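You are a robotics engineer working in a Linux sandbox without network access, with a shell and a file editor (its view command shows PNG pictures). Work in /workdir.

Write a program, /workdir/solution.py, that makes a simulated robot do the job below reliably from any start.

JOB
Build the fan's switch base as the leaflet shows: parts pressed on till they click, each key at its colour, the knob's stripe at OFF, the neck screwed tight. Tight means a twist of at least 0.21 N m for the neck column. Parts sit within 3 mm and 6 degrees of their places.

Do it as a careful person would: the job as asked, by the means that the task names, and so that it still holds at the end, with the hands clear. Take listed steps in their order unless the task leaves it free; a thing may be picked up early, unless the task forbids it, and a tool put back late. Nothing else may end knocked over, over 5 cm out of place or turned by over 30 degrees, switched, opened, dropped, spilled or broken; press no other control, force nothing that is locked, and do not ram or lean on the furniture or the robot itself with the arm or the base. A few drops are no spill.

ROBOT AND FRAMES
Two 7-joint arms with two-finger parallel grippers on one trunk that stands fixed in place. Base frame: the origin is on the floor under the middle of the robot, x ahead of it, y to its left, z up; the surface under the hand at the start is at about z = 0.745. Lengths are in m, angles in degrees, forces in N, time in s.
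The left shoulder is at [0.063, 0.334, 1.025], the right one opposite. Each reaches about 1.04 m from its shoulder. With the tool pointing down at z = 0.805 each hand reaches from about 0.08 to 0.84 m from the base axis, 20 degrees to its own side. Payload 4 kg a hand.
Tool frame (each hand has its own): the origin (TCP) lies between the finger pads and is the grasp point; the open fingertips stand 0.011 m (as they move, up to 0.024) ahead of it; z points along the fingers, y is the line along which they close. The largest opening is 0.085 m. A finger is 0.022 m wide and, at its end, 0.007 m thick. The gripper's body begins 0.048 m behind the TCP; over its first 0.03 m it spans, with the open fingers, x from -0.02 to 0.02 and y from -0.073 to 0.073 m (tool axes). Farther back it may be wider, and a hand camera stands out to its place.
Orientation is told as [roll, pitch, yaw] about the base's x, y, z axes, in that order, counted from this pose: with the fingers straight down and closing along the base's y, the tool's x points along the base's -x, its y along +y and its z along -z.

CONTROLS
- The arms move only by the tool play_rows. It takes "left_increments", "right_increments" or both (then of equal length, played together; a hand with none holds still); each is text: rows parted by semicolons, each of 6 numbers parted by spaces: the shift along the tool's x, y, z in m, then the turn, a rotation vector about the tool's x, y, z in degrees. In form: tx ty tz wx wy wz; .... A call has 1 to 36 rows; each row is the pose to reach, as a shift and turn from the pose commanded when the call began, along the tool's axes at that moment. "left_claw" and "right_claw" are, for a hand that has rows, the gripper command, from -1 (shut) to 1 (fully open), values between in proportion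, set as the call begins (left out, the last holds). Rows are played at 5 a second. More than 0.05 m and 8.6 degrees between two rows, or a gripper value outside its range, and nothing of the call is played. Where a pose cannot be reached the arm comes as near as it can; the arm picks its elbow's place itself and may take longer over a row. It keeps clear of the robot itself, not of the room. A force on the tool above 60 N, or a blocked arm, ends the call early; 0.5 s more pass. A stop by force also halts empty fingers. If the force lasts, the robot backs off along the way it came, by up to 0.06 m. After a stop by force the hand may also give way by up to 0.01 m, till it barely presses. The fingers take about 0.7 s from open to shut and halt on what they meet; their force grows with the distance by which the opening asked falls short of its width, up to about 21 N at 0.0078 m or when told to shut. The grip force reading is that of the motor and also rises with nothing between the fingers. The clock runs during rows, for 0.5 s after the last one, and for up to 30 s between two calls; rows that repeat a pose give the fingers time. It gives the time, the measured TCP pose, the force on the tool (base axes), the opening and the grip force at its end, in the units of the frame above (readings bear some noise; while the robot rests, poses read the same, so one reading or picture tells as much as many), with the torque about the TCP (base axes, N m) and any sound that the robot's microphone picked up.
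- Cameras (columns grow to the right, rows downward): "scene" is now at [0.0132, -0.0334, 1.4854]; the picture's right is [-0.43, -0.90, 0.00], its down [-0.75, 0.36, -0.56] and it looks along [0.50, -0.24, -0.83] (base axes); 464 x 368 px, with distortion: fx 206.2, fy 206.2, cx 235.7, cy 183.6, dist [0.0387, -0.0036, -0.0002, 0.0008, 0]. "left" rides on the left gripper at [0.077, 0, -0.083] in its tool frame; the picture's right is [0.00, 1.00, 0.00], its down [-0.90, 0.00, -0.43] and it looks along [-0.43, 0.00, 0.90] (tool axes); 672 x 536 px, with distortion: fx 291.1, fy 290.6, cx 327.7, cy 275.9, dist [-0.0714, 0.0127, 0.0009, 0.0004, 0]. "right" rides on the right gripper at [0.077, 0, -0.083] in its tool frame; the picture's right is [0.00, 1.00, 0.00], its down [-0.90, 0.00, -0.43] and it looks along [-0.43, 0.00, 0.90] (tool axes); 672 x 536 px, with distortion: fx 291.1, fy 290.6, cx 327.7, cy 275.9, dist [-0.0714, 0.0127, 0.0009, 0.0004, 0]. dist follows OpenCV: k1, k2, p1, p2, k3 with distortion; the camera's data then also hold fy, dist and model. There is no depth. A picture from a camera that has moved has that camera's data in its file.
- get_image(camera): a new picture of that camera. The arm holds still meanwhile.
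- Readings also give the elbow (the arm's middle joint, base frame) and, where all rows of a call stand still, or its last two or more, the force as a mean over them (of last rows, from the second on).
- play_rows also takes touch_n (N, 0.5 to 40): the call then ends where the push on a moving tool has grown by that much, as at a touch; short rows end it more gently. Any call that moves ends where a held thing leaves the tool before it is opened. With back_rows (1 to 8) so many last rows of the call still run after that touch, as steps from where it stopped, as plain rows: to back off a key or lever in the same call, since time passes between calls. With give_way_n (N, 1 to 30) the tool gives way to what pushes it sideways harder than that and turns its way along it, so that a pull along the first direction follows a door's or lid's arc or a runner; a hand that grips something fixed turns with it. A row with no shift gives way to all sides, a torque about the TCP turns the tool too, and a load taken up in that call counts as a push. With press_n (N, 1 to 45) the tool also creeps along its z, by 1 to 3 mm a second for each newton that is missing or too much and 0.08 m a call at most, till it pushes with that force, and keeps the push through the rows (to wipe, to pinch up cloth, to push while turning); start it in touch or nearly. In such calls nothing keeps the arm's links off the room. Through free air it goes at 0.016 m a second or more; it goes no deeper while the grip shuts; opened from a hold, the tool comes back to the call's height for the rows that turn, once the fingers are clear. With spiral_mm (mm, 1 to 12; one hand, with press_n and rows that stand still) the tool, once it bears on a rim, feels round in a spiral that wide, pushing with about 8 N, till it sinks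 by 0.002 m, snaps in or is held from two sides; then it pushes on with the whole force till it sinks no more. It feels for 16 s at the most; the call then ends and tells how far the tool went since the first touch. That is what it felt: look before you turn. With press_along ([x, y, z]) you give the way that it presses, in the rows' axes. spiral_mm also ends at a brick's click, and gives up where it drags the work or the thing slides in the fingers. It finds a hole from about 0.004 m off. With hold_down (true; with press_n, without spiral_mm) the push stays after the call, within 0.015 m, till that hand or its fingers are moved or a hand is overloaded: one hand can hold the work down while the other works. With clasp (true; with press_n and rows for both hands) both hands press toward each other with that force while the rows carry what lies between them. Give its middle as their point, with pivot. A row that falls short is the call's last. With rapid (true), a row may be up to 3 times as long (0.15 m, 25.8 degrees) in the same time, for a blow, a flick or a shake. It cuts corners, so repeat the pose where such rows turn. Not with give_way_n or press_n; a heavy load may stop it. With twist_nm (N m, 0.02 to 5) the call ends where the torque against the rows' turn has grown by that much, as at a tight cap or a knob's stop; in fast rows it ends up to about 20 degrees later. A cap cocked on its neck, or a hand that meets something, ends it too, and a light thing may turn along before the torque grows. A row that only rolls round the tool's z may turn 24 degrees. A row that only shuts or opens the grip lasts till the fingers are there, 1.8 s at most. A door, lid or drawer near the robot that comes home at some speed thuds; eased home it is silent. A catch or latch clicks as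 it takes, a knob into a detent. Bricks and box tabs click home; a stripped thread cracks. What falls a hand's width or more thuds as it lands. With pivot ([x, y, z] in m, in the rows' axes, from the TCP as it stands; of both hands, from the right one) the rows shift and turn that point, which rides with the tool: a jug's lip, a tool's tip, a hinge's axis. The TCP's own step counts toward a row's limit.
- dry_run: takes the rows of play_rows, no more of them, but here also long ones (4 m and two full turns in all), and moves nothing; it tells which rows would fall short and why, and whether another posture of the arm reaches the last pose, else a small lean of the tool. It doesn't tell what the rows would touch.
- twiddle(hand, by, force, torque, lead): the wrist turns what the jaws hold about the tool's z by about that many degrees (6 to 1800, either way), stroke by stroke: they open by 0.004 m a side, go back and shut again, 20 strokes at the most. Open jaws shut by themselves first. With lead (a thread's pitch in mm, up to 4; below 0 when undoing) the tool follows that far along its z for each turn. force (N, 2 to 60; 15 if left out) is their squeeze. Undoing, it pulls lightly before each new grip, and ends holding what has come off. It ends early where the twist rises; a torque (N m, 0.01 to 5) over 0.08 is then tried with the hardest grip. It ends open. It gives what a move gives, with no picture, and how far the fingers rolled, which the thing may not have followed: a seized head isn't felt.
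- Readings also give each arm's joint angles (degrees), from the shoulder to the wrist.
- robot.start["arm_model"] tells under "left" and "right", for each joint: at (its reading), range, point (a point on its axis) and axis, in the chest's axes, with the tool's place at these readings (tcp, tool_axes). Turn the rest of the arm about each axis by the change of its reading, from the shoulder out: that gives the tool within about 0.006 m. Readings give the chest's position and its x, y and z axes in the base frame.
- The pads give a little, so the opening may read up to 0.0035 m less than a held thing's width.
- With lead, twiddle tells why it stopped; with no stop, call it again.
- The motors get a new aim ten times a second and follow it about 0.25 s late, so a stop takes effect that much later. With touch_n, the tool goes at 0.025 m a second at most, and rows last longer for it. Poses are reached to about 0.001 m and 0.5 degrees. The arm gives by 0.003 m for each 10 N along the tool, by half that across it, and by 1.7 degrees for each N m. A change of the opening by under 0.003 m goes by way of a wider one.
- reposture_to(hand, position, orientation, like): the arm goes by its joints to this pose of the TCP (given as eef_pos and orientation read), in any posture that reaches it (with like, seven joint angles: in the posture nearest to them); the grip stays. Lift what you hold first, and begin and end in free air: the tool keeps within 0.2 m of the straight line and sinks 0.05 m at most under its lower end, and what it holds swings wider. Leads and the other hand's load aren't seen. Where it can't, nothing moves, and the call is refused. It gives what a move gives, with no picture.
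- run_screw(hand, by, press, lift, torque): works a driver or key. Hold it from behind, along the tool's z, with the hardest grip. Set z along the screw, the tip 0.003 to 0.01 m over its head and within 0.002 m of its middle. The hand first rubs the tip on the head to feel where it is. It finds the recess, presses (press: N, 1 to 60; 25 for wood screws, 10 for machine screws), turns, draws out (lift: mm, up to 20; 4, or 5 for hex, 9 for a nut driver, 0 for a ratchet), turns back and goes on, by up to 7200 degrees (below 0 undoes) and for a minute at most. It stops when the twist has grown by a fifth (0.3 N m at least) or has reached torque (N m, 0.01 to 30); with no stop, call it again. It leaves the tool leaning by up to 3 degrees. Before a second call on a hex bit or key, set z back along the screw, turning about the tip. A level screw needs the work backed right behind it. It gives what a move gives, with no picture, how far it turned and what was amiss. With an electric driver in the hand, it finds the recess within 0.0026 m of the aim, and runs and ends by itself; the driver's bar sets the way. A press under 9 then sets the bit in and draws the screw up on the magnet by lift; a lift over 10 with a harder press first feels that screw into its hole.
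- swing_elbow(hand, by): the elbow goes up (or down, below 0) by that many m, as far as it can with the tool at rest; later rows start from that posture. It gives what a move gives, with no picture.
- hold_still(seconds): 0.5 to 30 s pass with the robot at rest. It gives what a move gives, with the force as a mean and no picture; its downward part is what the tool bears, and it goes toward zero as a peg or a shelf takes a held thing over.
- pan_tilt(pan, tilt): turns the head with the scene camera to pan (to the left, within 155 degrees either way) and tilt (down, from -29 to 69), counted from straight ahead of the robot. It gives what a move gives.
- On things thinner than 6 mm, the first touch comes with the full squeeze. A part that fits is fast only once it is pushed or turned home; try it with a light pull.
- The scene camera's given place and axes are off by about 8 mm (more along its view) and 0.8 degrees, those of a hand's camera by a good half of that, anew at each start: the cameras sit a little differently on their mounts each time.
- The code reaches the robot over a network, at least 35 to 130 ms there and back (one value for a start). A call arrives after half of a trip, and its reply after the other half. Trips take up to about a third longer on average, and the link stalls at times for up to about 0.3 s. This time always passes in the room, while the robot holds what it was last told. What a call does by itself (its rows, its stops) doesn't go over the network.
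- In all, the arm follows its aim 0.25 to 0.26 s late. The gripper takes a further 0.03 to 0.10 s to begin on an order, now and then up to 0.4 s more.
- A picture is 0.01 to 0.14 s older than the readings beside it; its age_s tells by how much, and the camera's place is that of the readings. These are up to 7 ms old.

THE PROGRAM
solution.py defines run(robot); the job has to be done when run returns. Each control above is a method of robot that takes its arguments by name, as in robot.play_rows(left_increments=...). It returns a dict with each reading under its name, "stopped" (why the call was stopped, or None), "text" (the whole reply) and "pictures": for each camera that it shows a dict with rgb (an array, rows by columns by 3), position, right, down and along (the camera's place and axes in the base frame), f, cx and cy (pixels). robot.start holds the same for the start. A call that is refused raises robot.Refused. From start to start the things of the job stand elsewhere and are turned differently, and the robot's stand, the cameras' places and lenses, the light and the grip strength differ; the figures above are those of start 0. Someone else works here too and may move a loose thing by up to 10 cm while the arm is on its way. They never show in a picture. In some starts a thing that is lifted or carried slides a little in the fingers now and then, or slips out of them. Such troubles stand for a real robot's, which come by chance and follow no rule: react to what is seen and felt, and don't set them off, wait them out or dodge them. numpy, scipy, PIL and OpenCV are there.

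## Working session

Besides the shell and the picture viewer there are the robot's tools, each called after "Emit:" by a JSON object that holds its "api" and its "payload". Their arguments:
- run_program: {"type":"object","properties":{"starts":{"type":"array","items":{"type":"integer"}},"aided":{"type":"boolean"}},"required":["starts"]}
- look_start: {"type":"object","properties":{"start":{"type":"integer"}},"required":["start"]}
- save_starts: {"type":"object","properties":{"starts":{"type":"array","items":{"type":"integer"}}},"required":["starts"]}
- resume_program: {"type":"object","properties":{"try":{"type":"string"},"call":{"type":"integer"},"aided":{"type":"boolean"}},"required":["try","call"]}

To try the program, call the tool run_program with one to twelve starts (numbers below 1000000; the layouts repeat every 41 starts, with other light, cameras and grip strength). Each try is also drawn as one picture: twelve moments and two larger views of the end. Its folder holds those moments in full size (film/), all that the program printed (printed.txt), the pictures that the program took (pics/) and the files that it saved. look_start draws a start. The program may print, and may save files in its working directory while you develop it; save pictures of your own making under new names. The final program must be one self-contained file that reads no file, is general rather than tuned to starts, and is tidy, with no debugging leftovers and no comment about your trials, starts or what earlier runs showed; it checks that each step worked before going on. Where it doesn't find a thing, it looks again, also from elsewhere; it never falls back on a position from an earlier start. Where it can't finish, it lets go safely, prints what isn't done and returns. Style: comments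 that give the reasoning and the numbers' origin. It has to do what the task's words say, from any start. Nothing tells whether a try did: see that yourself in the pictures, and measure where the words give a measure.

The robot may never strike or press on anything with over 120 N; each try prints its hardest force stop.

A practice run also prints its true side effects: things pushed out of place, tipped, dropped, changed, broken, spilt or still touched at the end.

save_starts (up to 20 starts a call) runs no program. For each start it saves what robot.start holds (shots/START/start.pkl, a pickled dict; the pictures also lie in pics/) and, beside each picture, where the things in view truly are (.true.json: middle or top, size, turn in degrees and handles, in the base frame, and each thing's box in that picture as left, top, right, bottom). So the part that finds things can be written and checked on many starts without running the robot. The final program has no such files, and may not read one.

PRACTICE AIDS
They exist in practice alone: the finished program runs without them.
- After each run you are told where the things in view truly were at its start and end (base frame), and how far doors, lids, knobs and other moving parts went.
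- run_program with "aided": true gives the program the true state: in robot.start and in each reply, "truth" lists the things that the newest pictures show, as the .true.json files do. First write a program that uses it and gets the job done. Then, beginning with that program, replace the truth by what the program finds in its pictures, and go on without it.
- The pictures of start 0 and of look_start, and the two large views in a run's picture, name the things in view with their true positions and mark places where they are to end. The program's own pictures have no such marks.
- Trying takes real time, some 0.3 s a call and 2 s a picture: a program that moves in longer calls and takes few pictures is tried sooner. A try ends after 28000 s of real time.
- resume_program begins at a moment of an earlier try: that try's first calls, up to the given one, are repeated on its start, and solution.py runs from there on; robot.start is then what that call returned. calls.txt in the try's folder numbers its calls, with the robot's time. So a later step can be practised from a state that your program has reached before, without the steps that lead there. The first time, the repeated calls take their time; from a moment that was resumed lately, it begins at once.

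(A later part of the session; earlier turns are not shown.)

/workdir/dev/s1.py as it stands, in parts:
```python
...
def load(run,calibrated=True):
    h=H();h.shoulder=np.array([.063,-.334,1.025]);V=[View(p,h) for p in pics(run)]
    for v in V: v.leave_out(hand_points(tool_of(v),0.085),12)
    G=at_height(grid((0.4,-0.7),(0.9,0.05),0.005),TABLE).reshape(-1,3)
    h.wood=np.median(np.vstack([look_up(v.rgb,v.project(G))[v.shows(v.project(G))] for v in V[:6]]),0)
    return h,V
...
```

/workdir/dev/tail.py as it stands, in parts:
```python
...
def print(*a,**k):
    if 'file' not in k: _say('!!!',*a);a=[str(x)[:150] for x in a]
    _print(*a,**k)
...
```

View /workdir/dev/v.png

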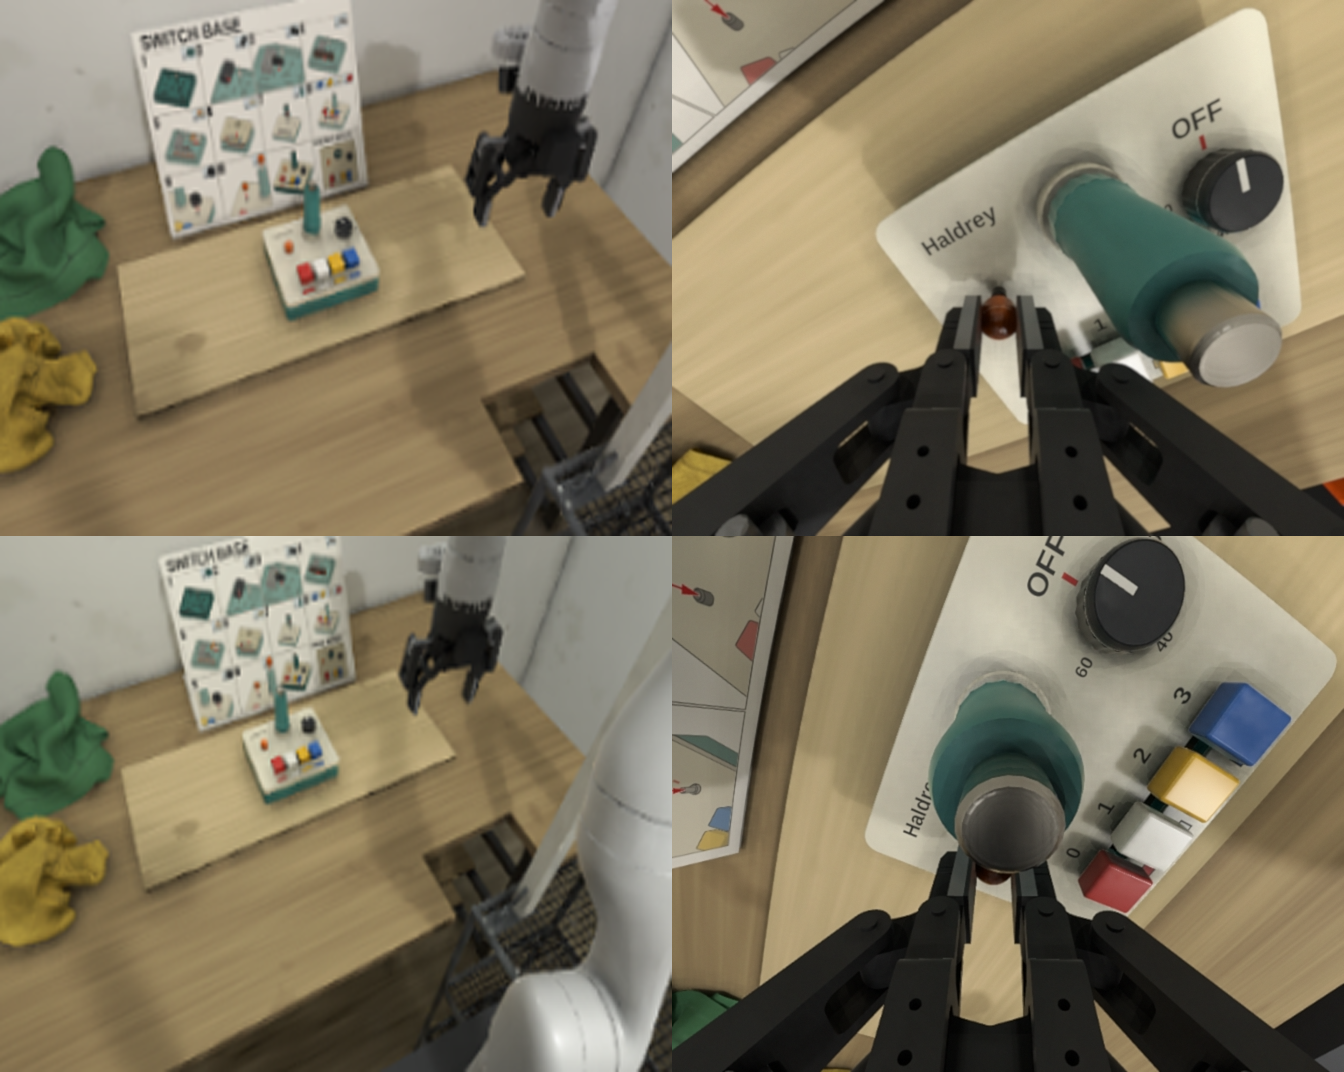

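Emit:
{"api": "run_program", "payload": {"starts": [173,174,175,176,177,178,179,180,181,182,183,184]}}

```text
start 173: the program ran to its end; ended at 805 s after 364 calls; force stops 0; side effects: none; picture: runs/047_start173/film.png
truly, at the start (base frame, m): iron ballast weight middle [0.735, -0.071, 0.765], turned -8.0 degrees; top panel middle [0.761, -0.495, 0.764], turned -90.0 degrees; capacitor middle [0.758, 0.09, 0.763], turned -65.0 degrees; key switch block middle [0.582, 0.002, 0.774], turned 72.0 degrees; clockwork timer middle [0.984, -0.012, 0.765], turned 111.0 degrees; neck column middle [0.643, -0.034, 0.796], turned -161.0 degrees; speed key middle [0.592, -0.557, 0.761], turned 45.0 degrees; speed key middle [0.47, -0.386, 0.752], turned -140.0 degrees; speed key middle [0.5, -0.578, 0.752], turned 178.0 degrees; speed key middle [0.499, -0.441, 0.752], turned -23.0 degrees; timer knob middle [0.593, -0.201, 0.762], turned 89.0 degrees; lamp lens middle [0.676, -0.139, 0.761], turned 1.0 degrees; yellow t-shirt middle [0.661, 0.258, 0.777], its own corners (two of the hem, then the upper outer ends) [[0.64, 0.315, 0.746], [0.687, 0.265, 0.746], [0.651, 0.152, 0.749], [0.625, 0.23, 0.746]], the middle of its top edge [0.628, 0.243, 0.804], 18% lying open; desk fan foot middle [0.713, -0.28, 0.785], turned -90.0 degrees; switch parts board middle [0.713, -0.28, 0.749], turned -90.0 degrees
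truly, at the end (base frame, m): iron ballast weight middle [0.74, -0.234, 0.775], turned -90.0 degrees; top panel middle [0.714, -0.279, 0.794], turned -90.0 degrees; capacitor middle [0.712, -0.279, 0.777], turned -90.0 degrees; key switch block middle [0.671, -0.28, 0.785], turned -90.0 degrees; clockwork timer middle [0.733, -0.332, 0.785], turned -90.0 degrees; neck column middle [0.753, -0.28, 0.847], turned -64.0 degrees; speed key middle [0.668, -0.236, 0.805], turned 90.0 degrees; speed key middle [0.668, -0.265, 0.805], turned -90.0 degrees; speed key middle [0.668, -0.294, 0.805], turned -90.0 degrees; speed key middle [0.668, -0.323, 0.805], turned 90.0 degrees; timer knob middle [0.733, -0.336, 0.805], turned -89.0 degrees; desk fan foot middle [0.713, -0.28, 0.785], turned -90.0 degrees; switch parts board middle [0.713, -0.28, 0.749], turned -90.0 degrees
truly, parts that move: white mailer left inner wall turns from 90 (shut) to 0 (open) degrees: 0 at the start, 0 to 0 on the way, 0 at the end
weight: it slipped out of the fingers
weight: it slipped out of the fingers
panel: it slipped out of the fingers
white key: it slipped out of the fingers
The switch base is built.

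start 174: the program ran to its end; ended at 705 s after 295 calls; force stops 0; side effects: none; picture: runs/047_start174/film.png
truly, at the start (base frame, m): iron ballast weight middle [0.491, -0.403, 0.756], turned -34.0 degrees; top panel middle [0.736, -0.623, 0.764], turned 112.0 degrees; capacitor middle [0.564, -0.155, 0.763], turned 178.0 degrees; key switch block middle [0.762, -0.162, 0.774], turned 155.0 degrees; clockwork timer middle [0.774, -0.021, 0.774], turned -61.0 degrees; neck column middle [0.577, -0.058, 0.796], turned 143.0 degrees; speed key middle [0.601, -0.661, 0.761], turned 76.0 degrees; speed key middle [0.535, -0.508, 0.752], turned 99.0 degrees; speed key middle [0.522, -0.684, 0.752], turned -45.0 degrees; speed key middle [0.579, -0.576, 0.761], turned -109.0 degrees; timer knob middle [0.606, -0.206, 0.762], turned 76.0 degrees; lamp lens middle [0.774, -0.268, 0.761], turned -33.0 degrees; desk fan foot middle [0.713, -0.38, 0.785], turned -90.0 degrees; switch parts board middle [0.713, -0.38, 0.749], turned -90.0 degrees; yellow t-shirt middle [0.661, 0.158, 0.777], its own corners (two of the hem, then the upper outer ends) [[0.64, 0.215, 0.746], [0.687, 0.165, 0.746], [0.651, 0.052, 0.749], [0.625, 0.13, 0.746]], the middle of its top edge [0.628, 0.143, 0.804], 18% lying open
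truly, at the end (base frame, m): iron ballast weight middle [0.736, -0.334, 0.775], turned 91.0 degrees; top panel middle [0.712, -0.381, 0.794], turned -89.0 degrees; capacitor middle [0.71, -0.381, 0.776], turned 91.0 degrees; key switch block middle [0.669, -0.381, 0.785], turned -89.0 degrees; clockwork timer middle [0.732, -0.432, 0.785], turned -89.0 degrees; neck column middle [0.751, -0.38, 0.847], turned -165.0 degrees; speed key middle [0.666, -0.338, 0.805], turned 91.0 degrees; speed key middle [0.666, -0.367, 0.805], turned 91.0 degrees; speed key middle [0.667, -0.396, 0.805], turned -89.0 degrees; speed key middle [0.667, -0.425, 0.805], turned -89.0 degrees; timer knob middle [0.732, -0.436, 0.804], turned -89.0 degrees; lamp lens middle [0.731, -0.329, 0.801], turned -31.0 degrees; desk fan foot middle [0.711, -0.381, 0.785], turned -89.0 degrees; switch parts board middle [0.713, -0.38, 0.749], turned -90.0 degrees
weight: it slipped out of the fingers
The switch base is built.

start 175: the program ran to its end; ended at 736 s after 345 calls; force stops 0; side effects: none; picture: runs/047_start175/film.png
truly, at the start (base frame, m): iron ballast weight middle [0.43, -0.039, 0.756], turned 154.0 degrees; top panel middle [0.661, -0.495, 0.764], turned -90.0 degrees; capacitor middle [0.78, -0.009, 0.757], turned -117.0 degrees; key switch block middle [0.649, -0.152, 0.774], turned 2.0 degrees; clockwork timer middle [0.375, -0.209, 0.765], turned -31.0 degrees; neck column middle [0.418, -0.254, 0.76], turned 111.0 degrees; speed key middle [0.459, -0.499, 0.756], turned 173.0 degrees; speed key middle [0.45, -0.371, 0.752], turned 45.0 degrees; speed key middle [0.584, -0.614, 0.761], turned 116.0 degrees; speed key middle [0.539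, -0.481, 0.761], turned 151.0 degrees; timer knob middle [0.606, -0.029, 0.762], turned -73.0 degrees; lamp lens middle [0.427, -0.292, 0.752], turned -177.0 degrees; desk fan foot middle [0.613, -0.28, 0.785], turned -90.0 degrees; switch parts board middle [0.613, -0.28, 0.749], turned -90.0 degrees; yellow t-shirt middle [0.561, 0.258, 0.777], its own corners (two of the hem, then the upper outer ends) [[0.54, 0.315, 0.746], [0.587, 0.265, 0.746], [0.551, 0.152, 0.749], [0.525, 0.23, 0.746]], the middle of its top edge [0.528, 0.243, 0.804], 18% lying open
truly, at the end (base frame, m): iron ballast weight middle [0.638, -0.237, 0.775], turned 90.0 degrees; top panel middle [0.612, -0.282, 0.794], turned -90.0 degrees; capacitor middle [0.61, -0.282, 0.776], turned -90.0 degrees; key switch block middle [0.57, -0.282, 0.785], turned -90.0 degrees; clockwork timer middle [0.632, -0.334, 0.785], turned -90.0 degrees; neck column middle [0.652, -0.282, 0.847], turned 121.0 degrees; speed key middle [0.567, -0.239, 0.805], turned -92.0 degrees; speed key middle [0.567, -0.268, 0.805], turned 90.0 degrees; speed key middle [0.567, -0.297, 0.805], turned 90.0 degrees; speed key middle [0.567, -0.326, 0.805], turned -90.0 degrees; timer knob middle [0.632, -0.338, 0.804], turned -90.0 degrees; lamp lens middle [0.632, -0.23, 0.801], turned -155.0 degrees; desk fan foot middle [0.612, -0.282, 0.785], turned -90.0 degrees; switch parts board middle [0.613, -0.28, 0.749], turned -90.0 degrees; yellow t-shirt middle [0.561, 0.258, 0.777], its own corners (two of the hem, then the upper outer ends) [[0.54, 0.315, 0.746], [0.587, 0.265, 0.746], [0.551, 0.152, 0.749], [0.525, 0.23, 0.746]], the middle of its top edge [0.528, 0.243, 0.804], 18% lying open
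red key: it is no longer where it was
The switch base is built.

start 176: the program ran to its end; ended at 722 s after 320 calls; force stops 0; side effects: none; picture: runs/047_start176/film.png
truly, at the start (base frame, m): iron ballast weight middle [0.519, -0.104, 0.756], turned -27.0 degrees; top panel middle [0.761, -0.495, 0.764], turned -90.0 degrees; capacitor middle [0.913, 0.064, 0.757], turned 118.0 degrees; key switch block middle [0.622, -0.033, 0.774], turned -71.0 degrees; clockwork timer middle [0.564, -0.205, 0.773], turned 173.0 degrees; neck column middle [0.641, 0.069, 0.796], turned -146.0 degrees; speed key middle [0.575, -0.517, 0.761], turned 50.0 degrees; speed key middle [0.609, -0.422, 0.761], turned -47.0 degrees; speed key middle [0.773, -0.716, 0.752], turned -121.0 degrees; speed key middle [0.513, -0.422, 0.752], turned -87.0 degrees; timer knob middle [0.784, -0.109, 0.762], turned -116.0 degrees; lamp lens middle [0.574, -0.267, 0.761], turned -141.0 degrees; yellow t-shirt middle [0.661, 0.258, 0.777], its own corners (two of the hem, then the upper outer ends) [[0.64, 0.315, 0.746], [0.687, 0.265, 0.746], [0.651, 0.152, 0.749], [0.625, 0.23, 0.746]], the middle of its top edge [0.628, 0.243, 0.804], 18% lying open
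truly, at the end (base frame, m): iron ballast weight middle [0.74, -0.234, 0.775], turned -90.0 degrees; top panel middle [0.714, -0.279, 0.794], turned -90.0 degrees; capacitor middle [0.712, -0.28, 0.776], turned 90.0 degrees; key switch block middle [0.672, -0.28, 0.785], turned -90.0 degrees; clockwork timer middle [0.734, -0.332, 0.785], turned -90.0 degrees; neck column middle [0.754, -0.28, 0.847], turned 179.0 degrees; speed key middle [0.669, -0.236, 0.805], turned 90.0 degrees; speed key middle [0.669, -0.265, 0.805], turned -90.0 degrees; speed key middle [0.669, -0.294, 0.805], turned -91.0 degrees; speed key middle [0.669, -0.323, 0.805], turned -90.0 degrees; timer knob middle [0.734, -0.336, 0.804], turned -90.0 degrees; lamp lens middle [0.734, -0.227, 0.801], turned -140.0 degrees; desk fan foot middle [0.714, -0.28, 0.785], turned -90.0 degrees; switch parts board middle [0.713, -0.28, 0.749], turned -90.0 degrees
The switch base is built.

start 177: the program ran to its end; ended at 715 s after 303 calls; force stops 0; side effects: none; picture: runs/047_start177/film.png
truly, at the start (base frame, m): iron ballast weight middle [0.782, 0.005, 0.765], turned -93.0 degrees; top panel middle [0.675, -0.499, 0.764], turned -21.0 degrees; capacitor middle [0.771, -0.207, 0.766], turned 129.0 degrees; key switch block middle [0.584, 0.001, 0.774], turned -177.0 degrees; clockwork timer middle [0.647, 0.093, 0.771], turned -9.0 degrees; neck column middle [0.552, -0.257, 0.796], turned 99.0 degrees; speed key middle [0.449, -0.59, 0.752], turned -135.0 degrees; speed key middle [0.422, -0.358, 0.752], turned -59.0 degrees; speed key middle [0.576, -0.632, 0.761], turned -90.0 degrees; speed key middle [0.458, -0.486, 0.752], turned 76.0 degrees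; timer knob middle [0.538, -0.173, 0.762], turned -142.0 degrees; lamp lens middle [0.682, -0.085, 0.761], turned -178.0 degrees; desk fan foot middle [0.663, -0.28, 0.785], turned -90.0 degrees; switch parts board middle [0.663, -0.28, 0.749], turned -90.0 degrees
truly, at the end (base frame, m): iron ballast weight middle [0.687, -0.234, 0.775], turned 92.0 degrees; top panel middle [0.662, -0.281, 0.794], turned -90.0 degrees; capacitor middle [0.66, -0.28, 0.776], turned 90.0 degrees; key switch block middle [0.62, -0.281, 0.785], turned -90.0 degrees; clockwork timer middle [0.682, -0.332, 0.785], turned -89.0 degrees; neck column middle [0.702, -0.28, 0.847], turned 170.0 degrees; speed key middle [0.616, -0.237, 0.805], turned -90.0 degrees; speed key middle [0.616, -0.266, 0.805], turned -89.0 degrees; speed key middle [0.617, -0.295, 0.805], turned -90.0 degrees; speed key middle [0.617, -0.324, 0.805], turned 91.0 degrees; timer knob middle [0.682, -0.336, 0.804], turned -90.0 degrees; lamp lens middle [0.681, -0.229, 0.801], turned 151.0 degrees; desk fan foot middle [0.662, -0.28, 0.785], turned -90.0 degrees; switch parts board middle [0.663, -0.28, 0.749], turned -90.0 degrees
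weight: it slipped out of the fingers
The switch base is built.

start 178: the program ran to its end; ended at 671 s after 279 calls; force stops 0; side effects: none; picture: runs/047_start178/film.png
truly, at the start (base frame, m): iron ballast weight middle [0.618, -0.117, 0.765], turned 52.0 degrees; top panel middle [0.712, -0.52, 0.764], turned -2.0 degrees; capacitor middle [0.485, -0.004, 0.757], turned -107.0 degrees; key switch block middle [0.882, 0.029, 0.771], turned 35.0 degrees; clockwork timer middle [0.578, 0.039, 0.774], turned 21.0 degrees; neck column middle [0.736, -0.049, 0.796], turned 36.0 degrees; speed key middle [0.426, -0.408, 0.752], turned -50.0 degrees; speed key middle [0.589, -0.419, 0.761], turned 50.0 degrees; speed key middle [0.522, -0.594, 0.752], turned -52.0 degrees; speed key middle [0.579, -0.47, 0.761], turned -171.0 degrees; timer knob middle [0.527, -0.192, 0.753], turned -128.0 degrees; lamp lens middle [0.509, -0.241, 0.752], turned -51.0 degrees; yellow t-shirt middle [0.661, 0.258, 0.777], its own corners (two of the hem, then the upper outer ends) [[0.64, 0.315, 0.746], [0.687, 0.265, 0.746], [0.651, 0.152, 0.749], [0.625, 0.23, 0.746]], the middle of its top edge [0.628, 0.243, 0.804], 18% lying open; desk fan foot middle [0.713, -0.28, 0.785], turned -90.0 degrees
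truly, at the end (base frame, m): iron ballast weight middle [0.735, -0.234, 0.775], turned 90.0 degrees; top panel middle [0.711, -0.281, 0.794], turned -89.0 degrees; capacitor middle [0.709, -0.281, 0.777], turned -89.0 degrees; key switch block middle [0.668, -0.281, 0.785], turned -89.0 degrees; clockwork timer middle [0.731, -0.332, 0.785], turned -89.0 degrees; neck column middle [0.75, -0.28, 0.847], turned 6.0 degrees; speed key middle [0.664, -0.238, 0.805], turned -89.0 degrees; speed key middle [0.665, -0.267, 0.805], turned 91.0 degrees; speed key middle [0.665, -0.296, 0.805], turned -89.0 degrees; speed key middle [0.666, -0.325, 0.805], turned -89.0 degrees; timer knob middle [0.731, -0.336, 0.804], turned -89.0 degrees; lamp lens middle [0.73, -0.229, 0.801], turned -34.0 degrees; desk fan foot middle [0.71, -0.281, 0.785], turned -89.0 degrees; switch parts board middle [0.713, -0.28, 0.749], turned -90.0 degrees
The switch base is built.

start 179: the program ran to its end; ended at 686 s after 314 calls; force stops 0; side effects: none; picture: runs/047_start179/film.png
truly, at the start (base frame, m): iron ballast weight middle [0.451, -0.216, 0.762], turned 109.0 degrees; top panel middle [0.661, -0.595, 0.764], turned -90.0 degrees; capacitor middle [0.714, -0.027, 0.766], turned 174.0 degrees; key switch block middle [0.489, -0.055, 0.774], turned -153.0 degrees; clockwork timer middle [0.609, -0.064, 0.774], turned -128.0 degrees; neck column middle [0.812, -0.09, 0.76], turned -90.0 degrees; speed key middle [0.548, -0.615, 0.761], turned -178.0 degrees; speed key middle [0.481, -0.539, 0.761], turned 126.0 degrees; speed key middle [0.492, -0.675, 0.761], turned 102.0 degrees; speed key middle [0.357, -0.536, 0.752], turned 136.0 degrees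; timer knob middle [0.691, -0.249, 0.762], turned -129.0 degrees; lamp lens middle [0.722, -0.181, 0.761], turned 159.0 degrees; desk fan foot middle [0.613, -0.38, 0.785], turned -90.0 degrees; yellow t-shirt middle [0.561, 0.158, 0.777], its own corners (two of the hem, then the upper outer ends) [[0.54, 0.215, 0.746], [0.587, 0.165, 0.746], [0.551, 0.052, 0.749], [0.525, 0.13, 0.746]], the middle of its top edge [0.528, 0.143, 0.804], 18% lying open; switch parts board middle [0.613, -0.38, 0.749], turned -90.0 degrees
truly, at the end (base frame, m): iron ballast weight middle [0.64, -0.334, 0.775], turned 90.0 degrees; top panel middle [0.614, -0.379, 0.794], turned -90.0 degrees; capacitor middle [0.611, -0.38, 0.776], turned 89.0 degrees; key switch block middle [0.571, -0.38, 0.785], turned -90.0 degrees; clockwork timer middle [0.633, -0.432, 0.785], turned -90.0 degrees; neck column middle [0.653, -0.38, 0.847], turned -115.0 degrees; speed key middle [0.569, -0.336, 0.805], turned -90.0 degrees; speed key middle [0.568, -0.365, 0.805], turned 90.0 degrees; speed key middle [0.568, -0.394, 0.805], turned 90.0 degrees; speed key middle [0.568, -0.423, 0.805], turned 90.0 degrees; timer knob middle [0.633, -0.436, 0.804], turned -90.0 degrees; lamp lens middle [0.634, -0.327, 0.801], turned 137.0 degrees; desk fan foot middle [0.613, -0.38, 0.785], turned -90.0 degrees; switch parts board middle [0.613, -0.38, 0.749], turned -90.0 degrees
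weight: it slipped out of the fingers
The switch base is built.

start 180: the program ran to its end; ended at 763 s after 351 calls; force stops 0; side effects: none; picture: runs/047_start180/film.png
truly, at the start (base frame, m): iron ballast weight middle [0.862, 0.034, 0.756], turned 130.0 degrees; top panel middle [0.661, -0.495, 0.764], turned -90.0 degrees; capacitor middle [0.776, -0.01, 0.751], turned -66.0 degrees; key switch block middle [0.603, -0.03, 0.774], turned -87.0 degrees; clockwork timer middle [0.479, -0.082, 0.774], turned -133.0 degrees; neck column middle [0.556, 0.069, 0.796], turned 30.0 degrees; speed key middle [0.47, -0.569, 0.76], turned -133.0 degrees; speed key middle [0.505, -0.375, 0.761], turned 12.0 degrees; speed key middle [0.489, -0.721, 0.752], turned 117.0 degrees; speed key middle [0.486, -0.472, 0.761], turned -169.0 degrees; timer knob middle [0.56, -0.148, 0.762], turned -13.0 degrees; lamp lens middle [0.419, -0.378, 0.752], turned 60.0 degrees; desk fan foot middle [0.613, -0.28, 0.785], turned -90.0 degrees; switch parts board middle [0.613, -0.28, 0.749], turned -90.0 degrees; yellow t-shirt middle [0.561, 0.258, 0.777], its own corners (two of the hem, then the upper outer ends) [[0.54, 0.315, 0.746], [0.587, 0.265, 0.746], [0.551, 0.152, 0.749], [0.525, 0.23, 0.746]], the middle of its top edge [0.528, 0.243, 0.804], 18% lying open
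truly, at the end (base frame, m): iron ballast weight middle [0.638, -0.235, 0.775], turned 90.0 degrees; top panel middle [0.611, -0.281, 0.794], turned -90.0 degrees; capacitor middle [0.61, -0.28, 0.776], turned 90.0 degrees; key switch block middle [0.57, -0.28, 0.785], turned -91.0 degrees; clockwork timer middle [0.631, -0.333, 0.785], turned -90.0 degrees; neck column middle [0.652, -0.281, 0.847], turned -19.0 degrees; speed key middle [0.567, -0.237, 0.805], turned -91.0 degrees; speed key middle [0.567, -0.266, 0.805], turned 90.0 degrees; speed key middle [0.567, -0.295, 0.805], turned 90.0 degrees; speed key middle [0.566, -0.324, 0.805], turned -90.0 degrees; timer knob middle [0.631, -0.337, 0.804], turned -91.0 degrees; lamp lens middle [0.632, -0.229, 0.801], turned 95.0 degrees; desk fan foot middle [0.612, -0.28, 0.785], turned -90.0 degrees; switch parts board middle [0.613, -0.28, 0.749], turned -90.0 degrees; yellow t-shirt middle [0.561, 0.258, 0.777], its own corners (two of the hem, then the upper outer ends) [[0.54, 0.315, 0.746], [0.587, 0.265, 0.746], [0.551, 0.152, 0.749], [0.525, 0.23, 0.746]], the middle of its top edge [0.528, 0.243, 0.804], 18% lying open
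weight: the arm did not get where it should (out of reach)
weight: the arm did not get where it should (out of reach)
The switch base is built.

start 181: the program ran to its end; ended at 732 s after 334 calls; force stops 0; side effects: none; picture: runs/047_start181/film.png
truly, at the start (base frame, m): iron ballast weight middle [0.756, -0.088, 0.765], turned -103.0 degrees; top panel middle [0.711, -0.545, 0.764], turned -90.0 degrees; capacitor middle [0.438, -0.042, 0.757], turned 24.0 degrees; key switch block middle [0.404, -0.258, 0.765], turned 75.0 degrees; clockwork timer middle [0.811, -0.002, 0.773], turned 176.0 degrees; neck column middle [0.672, 0.024, 0.796], turned 23.0 degrees; speed key middle [0.433, -0.47, 0.752], turned -107.0 degrees; speed key middle [0.428, -0.393, 0.752], turned -65.0 degrees; speed key middle [0.474, -0.667, 0.752], turned -133.0 degrees; speed key middle [0.594, -0.468, 0.761], turned -174.0 degrees; timer knob middle [0.593, -0.204, 0.762], turned -76.0 degrees; lamp lens middle [0.472, -0.129, 0.752], turned -107.0 degrees; yellow t-shirt middle [0.611, 0.208, 0.777], its own corners (two of the hem, then the upper outer ends) [[0.59, 0.265, 0.746], [0.637, 0.215, 0.746], [0.601, 0.102, 0.749], [0.575, 0.18, 0.746]], the middle of its top edge [0.578, 0.193, 0.804], 18% lying open; desk fan foot middle [0.663, -0.33, 0.785], turned -90.0 degrees; switch parts board middle [0.663, -0.33, 0.749], turned -90.0 degrees
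truly, at the end (base frame, m): iron ballast weight middle [0.69, -0.284, 0.775], turned -90.0 degrees; top panel middle [0.664, -0.329, 0.794], turned -90.0 degrees; capacitor middle [0.662, -0.33, 0.776], turned -90.0 degrees; key switch block middle [0.621, -0.33, 0.785], turned -90.0 degrees; clockwork timer middle [0.683, -0.382, 0.785], turned -90.0 degrees; neck column middle [0.703, -0.33, 0.847], turned -24.0 degrees; speed key middle [0.618, -0.286, 0.805], turned -90.0 degrees; speed key middle [0.618, -0.315, 0.805], turned -90.0 degrees; speed key middle [0.619, -0.344, 0.805], turned -90.0 degrees; speed key middle [0.619, -0.373, 0.805], turned -90.0 degrees; timer knob middle [0.683, -0.386, 0.805], turned -90.0 degrees; lamp lens middle [0.684, -0.277, 0.801], turned -148.0 degrees; desk fan foot middle [0.663, -0.33, 0.785], turned -90.0 degrees; switch parts board middle [0.663, -0.33, 0.749], turned -90.0 degrees
timer: it slipped out of the fingers
The switch base is built.

start 182: the program ran to its end; ended at 673 s after 297 calls; force stops 0; side effects: none; picture: runs/047_start182/film.png
truly, at the start (base frame, m): iron ballast weight middle [0.59, 0.062, 0.765], turned -68.0 degrees; top panel middle [0.764, -0.554, 0.764], turned -179.0 degrees; capacitor middle [0.834, 0.011, 0.766], turned -41.0 degrees; key switch block middle [0.64, -0.093, 0.774], turned -35.0 degrees; clockwork timer middle [0.721, 0.046, 0.774], turned -27.0 degrees; neck column middle [0.575, -0.006, 0.796], turned 42.0 degrees; speed key middle [0.458, -0.398, 0.752], turned -169.0 degrees; speed key middle [0.577, -0.407, 0.761], turned 110.0 degrees; speed key middle [0.581, -0.613, 0.761], turned 17.0 degrees; speed key middle [0.651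, -0.437, 0.761], turned -139.0 degrees; timer knob middle [0.551, -0.104, 0.753], turned 120.0 degrees; lamp lens middle [0.518, -0.217, 0.752], turned 151.0 degrees; yellow t-shirt middle [0.661, 0.258, 0.777], its own corners (two of the hem, then the upper outer ends) [[0.64, 0.315, 0.746], [0.687, 0.265, 0.746], [0.651, 0.152, 0.749], [0.625, 0.23, 0.746]], the middle of its top edge [0.628, 0.243, 0.804], 18% lying open; desk fan foot middle [0.713, -0.28, 0.785], turned -90.0 degrees; switch parts board middle [0.713, -0.28, 0.749], turned -90.0 degrees
truly, at the end (base frame, m): iron ballast weight middle [0.74, -0.234, 0.775], turned -90.0 degrees; top panel middle [0.714, -0.279, 0.794], turned -90.0 degrees; capacitor middle [0.711, -0.28, 0.776], turned -90.0 degrees; key switch block middle [0.671, -0.28, 0.785], turned -90.0 degrees; clockwork timer middle [0.733, -0.332, 0.785], turned -90.0 degrees; neck column middle [0.753, -0.279, 0.847], turned 0.0 degrees; speed key middle [0.668, -0.236, 0.805], turned -90.0 degrees; speed key middle [0.668, -0.265, 0.805], turned 90.0 degrees; speed key middle [0.668, -0.294, 0.805], turned 90.0 degrees; speed key middle [0.668, -0.323, 0.805], turned -90.0 degrees; timer knob middle [0.733, -0.335, 0.804], turned -91.0 degrees; desk fan foot middle [0.713, -0.28, 0.785], turned -90.0 degrees; switch parts board middle [0.713, -0.28, 0.749], turned -90.0 degrees
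panel: it is no longer where it was
The switch base is built.

start 183: the program ran to its end; ended at 673 s after 295 calls; force stops 0; side effects: none; picture: runs/047_start183/film.png
truly, at the start (base frame, m): iron ballast weight middle [0.515, 0.035, 0.764], turned -118.0 degrees; top panel middle [0.711, -0.495, 0.764], turned -90.0 degrees; capacitor middle [0.558, -0.278, 0.766], turned -110.0 degrees; key switch block middle [0.747, -0.057, 0.774], turned 34.0 degrees; clockwork timer middle [0.471, -0.135, 0.765], turned 100.0 degrees; neck column middle [0.657, 0.074, 0.796], turned -67.0 degrees; speed key middle [0.573, -0.535, 0.761], turned -90.0 degrees; speed key middle [0.603, -0.425, 0.761], turned 147.0 degrees; speed key middle [0.599, -0.59, 0.761], turned -42.0 degrees; speed key middle [0.518, -0.498, 0.759], turned -90.0 degrees; timer knob middle [0.492, -0.033, 0.753], turned 170.0 degrees; lamp lens middle [0.787, -0.259, 0.761], turned 57.0 degrees; desk fan foot middle [0.663, -0.28, 0.785], turned -90.0 degrees; switch parts board middle [0.663, -0.28, 0.749], turned -90.0 degrees; yellow t-shirt middle [0.611, 0.258, 0.777], its own corners (two of the hem, then the upper outer ends) [[0.59, 0.315, 0.746], [0.637, 0.265, 0.746], [0.601, 0.152, 0.749], [0.575, 0.23, 0.746]], the middle of its top edge [0.578, 0.243, 0.804], 18% lying open
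truly, at the end (base frame, m): iron ballast weight middle [0.689, -0.233, 0.775], turned -90.0 degrees; top panel middle [0.663, -0.279, 0.794], turned -90.0 degrees; capacitor middle [0.661, -0.279, 0.776], turned -90.0 degrees; key switch block middle [0.621, -0.28, 0.785], turned -90.0 degrees; clockwork timer middle [0.683, -0.331, 0.785], turned -90.0 degrees; neck column middle [0.703, -0.279, 0.847], turned -129.0 degrees; speed key middle [0.618, -0.236, 0.805], turned -89.0 degrees; speed key middle [0.618, -0.265, 0.805], turned 90.0 degrees; speed key middle [0.618, -0.294, 0.805], turned -90.0 degrees; speed key middle [0.618, -0.323, 0.805], turned 90.0 degrees; timer knob middle [0.683, -0.335, 0.804], turned -91.0 degrees; lamp lens middle [0.682, -0.227, 0.801], turned 57.0 degrees; desk fan foot middle [0.663, -0.279, 0.785], turned -90.0 degrees; switch parts board middle [0.663, -0.28, 0.749], turned -90.0 degrees
The switch base is built.

start 184: the program ran to its end; ended at 713 s after 320 calls; force stops 0; side effects: none; picture: runs/047_start184/film.png
truly, at the start (base frame, m): iron ballast weight middle [0.79, -0.062, 0.765], turned 107.0 degrees; top panel middle [0.753, -0.62, 0.764], turned -112.0 degrees; capacitor middle [0.558, -0.219, 0.762], turned 170.0 degrees; key switch block middle [0.506, -0.011, 0.755], turned 27.0 degrees; clockwork timer middle [0.632, -0.028, 0.774], turned 52.0 degrees; neck column middle [0.649, -0.112, 0.796], turned 46.0 degrees; speed key middle [0.476, -0.434, 0.752], turned 89.0 degrees; speed key middle [0.601, -0.354, 0.761], turned -41.0 degrees; speed key middle [0.507, -0.539, 0.752], turned 129.0 degrees; speed key middle [0.532, -0.437, 0.752], turned -65.0 degrees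; timer knob middle [0.547, -0.126, 0.753], turned -118.0 degrees; lamp lens middle [0.527, -0.288, 0.752], turned 146.0 degrees; desk fan foot middle [0.713, -0.28, 0.785], turned -90.0 degrees; yellow t-shirt middle [0.661, 0.258, 0.777], its own corners (two of the hem, then the upper outer ends) [[0.64, 0.315, 0.746], [0.687, 0.265, 0.746], [0.651, 0.152, 0.749], [0.625, 0.23, 0.746]], the middle of its top edge [0.628, 0.243, 0.804], 18% lying open; switch parts board middle [0.713, -0.28, 0.749], turned -90.0 degrees
truly, at the end (base frame, m): iron ballast weight middle [0.735, -0.233, 0.775], turned 90.0 degrees; top panel middle [0.71, -0.279, 0.794], turned -90.0 degrees; capacitor middle [0.708, -0.279, 0.777], turned 90.0 degrees; key switch block middle [0.668, -0.279, 0.785], turned -90.0 degrees; clockwork timer middle [0.73, -0.331, 0.785], turned -90.0 degrees; neck column middle [0.75, -0.279, 0.847], turned 6.0 degrees; speed key middle [0.665, -0.236, 0.805], turned 90.0 degrees; speed key middle [0.665, -0.265, 0.805], turned -90.0 degrees; speed key middle [0.665, -0.294, 0.805], turned 90.0 degrees; speed key middle [0.665, -0.323, 0.805], turned -90.0 degrees; timer knob middle [0.731, -0.335, 0.804], turned -90.0 degrees; lamp lens middle [0.73, -0.227, 0.801], turned 143.0 degrees; desk fan foot middle [0.71, -0.279, 0.785], turned -90.0 degrees; switch parts board middle [0.713, -0.28, 0.749], turned -90.0 degrees
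weight: it is no longer where it was
The switch base is built.
```

```bash
cd /workdir; python - <<'E'
import glob,cv2,numpy as np
ims=[]
for r in sorted(glob.glob('/workdir/runs/047_*')):
    a=cv2.imread(sorted(glob.glob(f'{r}/film/*'))[-1])
    hsv=cv2.cvtColor(a,cv2.COLOR_BGR2HSV);m=((hsv[...,0]>100)&(hsv[...,0]<120)&(hsv[...,1]>110)&(hsv[...,2]>70));m[:100]=0;m[280:]=0;m[:,:220]=0;m[:,450:]=0
    n,l,s,c=cv2.connectedComponentsWithStats(m.astype(np.uint8));i=1+s[1:,4].argmax();x,y=c[i].astype(int)
    b=cv2.resize(a[y-50:y+30,x-60:x+40],(450,360),interpolation=cv2.INTER_CUBIC);cv2.putText(b,r[-3:],(5,25),0,0.8,(0,0,255),2);ims.append(b)
cv2.imwrite('/workdir/dev/v.png',np.vstack([np.hstack(ims[i:i+4]) for i in (0,4,8)]))
E
grep -h "slipped" runs/0{37,39,40,41,42,47}_*/printed.txt | sort | uniq -c; for r in 173 174 177 179 180; do echo $r; sed -n 24,62p runs/047_start$r/calls.txt | awk '{printf "%s:%s:%s ",$1,$2,substr($4,1,3)}'; echo; done
```

```text
      2 capacitor: it slipped out of the fingers
      1 lens: it slipped out of the fingers
      1 neck: it slipped out of the fingers
      5 panel: it slipped out of the fingers
      1 switch block: it slipped out of the fingers
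      4 timer: it slipped out of the fingers
      7 weight: it slipped out of the fingers
      1 white key: it slipped out of the fingers
173
24:62.2:pla 25:62.2:get 26:65.4:pla 27:65.5:get 28:68.0:pla 29:69.7:pla 30:69.8:get 31:71.2:pla 32:73.9:pla 33:75.5:pla 34:77.5:pla 35:77.6:get 36:80.4:pla 37:80.4:get 38:82.4:pla 39:82.4:get 40:88.9:pla 41:89.0:get 42:91.5:pla 43:91.5:get 44:94.4:pla 45:94.4:get 46:100.5:pla 47:100.6:get 48:106.7:pla 49:107.8:pla 50:108.0:get 51:110.3:pla 52:111.1:pla 53:113.8:pla 54:113.8:get 55:116.8:pla 56:116.8:get 57:119.1:pla 58:119.2:get 59:125.8:pla 60:125.9:get 61:133.4:pla 62:134.5:pla 
174
24:63.1:pla 25:63.2:get 26:65.2:pla 27:65.3:get 28:67.9:pla 29:69.1:pla 30:69.3:get 31:70.7:pla 32:73.1:pla 33:74.8:pla 34:76.7:pla 35:76.8:get 36:79.9:pla 37:80.0:get 38:82.2:pla 39:82.4:get 40:88.7:rep 41:90.7:pla 42:90.9:get 43:93.7:pla 44:93.8:get 45:96.2:pla 46:96.3:get 47:103.0:rep 48:106.3:pla 49:106.4:get 50:113.1:pla 51:114.2:pla 52:114.3:get 53:115.8:pla 54:120.5:pla 55:123.0:pla 56:123.1:get 57:125.0:pla 58:126.8:pla 59:145.0:pla 60:146.8:pla 61:148.2:pla 62:149.6:pla 
177
24:64.7:pla 25:64.8:get 26:69.8:pla 27:70.0:get 28:72.7:pla 29:74.5:pla 30:74.7:get 31:76.1:pla 32:79.5:pla 33:81.9:pla 34:84.0:pla 35:85.1:pla 36:86.5:pla 37:89.0:pla 38:89.1:get 39:91.6:rep 40:93.6:pla 41:93.8:get 42:96.3:pla 43:97.6:pla 44:97.7:get 45:99.2:pla 46:105.2:pla 47:107.6:pla 48:107.8:get 49:111.0:pla 50:113.5:pla 51:115.7:pla 52:117.0:pla 53:118.5:pla 54:120.4:pla 55:120.5:get 56:122.6:pla 57:122.7:get 58:125.3:pla 59:127.0:pla 60:127.2:get 61:128.7:pla 62:131.0:pla 
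179
24:60.8:get 25:63.5:pla 26:63.6:get 27:66.1:pla 28:67.5:pla 29:67.6:get 30:69.1:pla 31:71.5:pla 32:72.8:pla 33:74.6:pla 34:76.2:pla 35:78.1:pla 36:78.2:get 37:81.2:pla 38:81.3:get 39:83.5:pla 40:83.6:get 41:90.8:pla 42:90.9:get 43:93.7:pla 44:93.8:get 45:96.0:pla 46:96.0:get 47:104.1:pla 48:104.2:get 49:112.5:pla 50:113.6:pla 51:113.7:get 52:115.2:pla 53:116.6:pla 54:119.0:pla 55:119.1:get 56:120.9:pla 57:124.2:pla 58:126.2:pla 59:127.2:pla 60:128.6:pla 61:128.7:get 62:131.8:pla 
180
24:64.1:get 25:68.5:pla 26:68.6:get 27:71.0:pla 28:72.2:pla 29:72.3:get 30:73.7:pla 31:74.9:pla 32:78.0:pla 33:78.0:get 34:79.6:pla 35:79.6:get 36:80.9:pla 37:81.0:get 38:85.3:pla 39:85.4:get 40:90.8:pla 41:92.5:pla 42:92.5:get 43:93.9:pla 44:95.5:pla 45:97.3:rep 46:98.7:rep 47:100.0:rep 48:101.4:rep 49:105.7:pla 50:108.1:pla 51:110.0:pla 52:111.0:pla 53:112.3:pla 54:115.5:pla 55:115.5:get 56:118.4:pla 57:118.4:get 58:120.8:pla 59:120.9:get 60:123.2:rep 61:125.1:rep 62:126.8:pla 
```

View /workdir/dev/v.png

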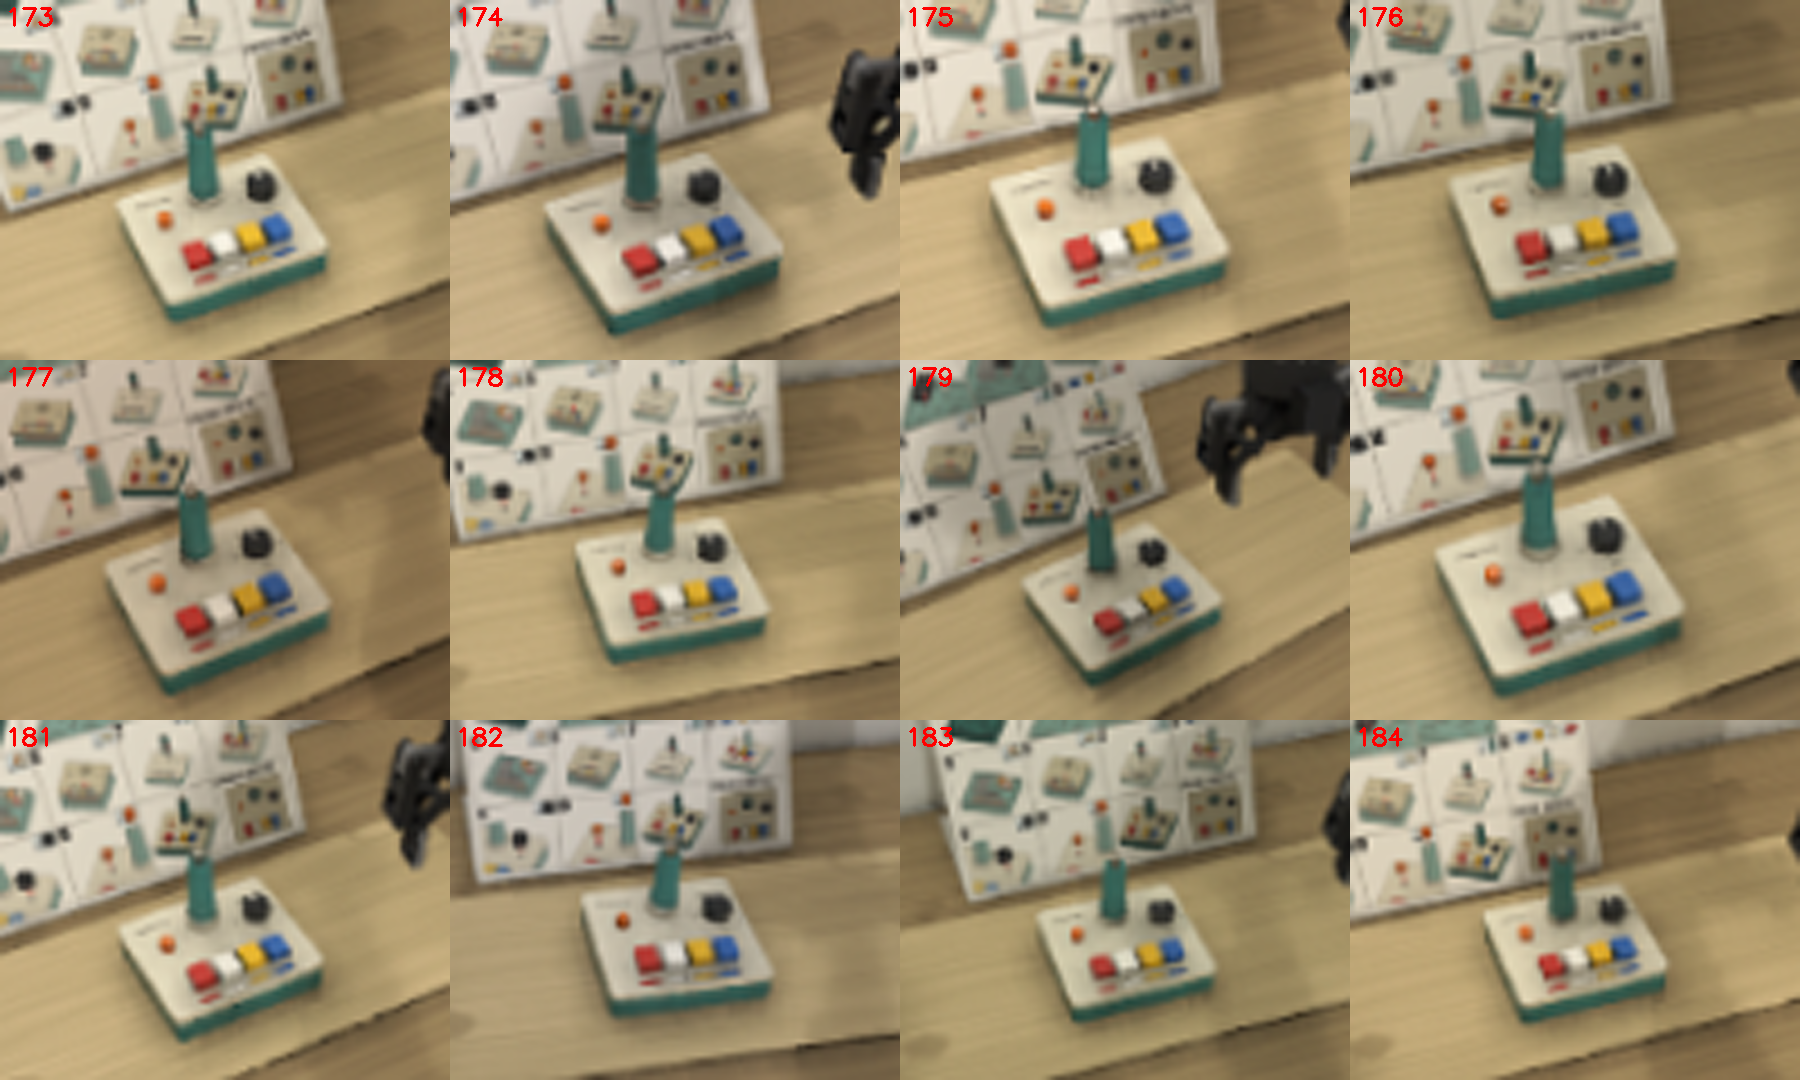

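```bash
cd /workdir/runs/047_start180; python - <<'E'
import glob,cv2,numpy as np,json
calls=[int(l.split()[0]) for l in open('calls.txt') if 'get_image' in l]
P=sorted(glob.glob('pics/*_right.png'))[1:]
m=dict(zip(calls,P));ims=[]
for c in [c for c in calls if 24<=c<=75][:12]:
    a=cv2.resize(cv2.imread(m[c]),(480,383),interpolation=cv2.INTER_AREA);cv2.putText(a,f'{c}',(5,20),0,0.7,(0,0,255),2);ims.append(a)
    print(c,np.round(json.load(open(m[c].replace('.png','.json')))['position'],3))
cv2.imwrite('/workdir/dev/v.png',np.vstack([np.hstack(ims[i:i+4]) for i in (0,4,8)]))
E
grep -h -B4 "!!!.*out of reach" /workdir/runs/0{37,39,40,41}_*/steps.txt | cut -c1-220 | head -30
```

```text
24 [0.79  0.026 0.909]
26 [0.875 0.045 0.913]
29 [0.875 0.044 0.883]
33 [ 0.804 -0.01   0.947]
35 [0.792 0.033 0.95 ]
37 [0.792 0.034 0.949]
39 [0.873 0.043 0.913]
42 [0.873 0.044 0.884]
55 [ 0.466 -0.003  0.899]
57 [0.32  0.082 0.907]
59 [0.358 0.008 0.924]
63 [0.455 0.048 0.894]
 28    78   play_ x8 {'touch_n': 4} p=[856.4  30.3 772.2] F=[-0.7  1.3 -0.3] w=81.0 q6,7=50,15 sw=21 rk=0.26  
 29    80   play_ x1 {'claw': -1.0} p=[856.7  30.3 772.9] F=[-0.4 -0.5  1.4] w=35.8 q6,7=50,14 sw=21 rk=0.26  
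 30    80   picture 13
 31    81   play_ x4  p=[853.5  29.  787.2] F=[-0.7  1.1 -3.3] w=35.8 q6,7=53,14 sw=21 rk=0.26  
 31    81 !!! weight: the arm did not get where it should (out of reach)
```

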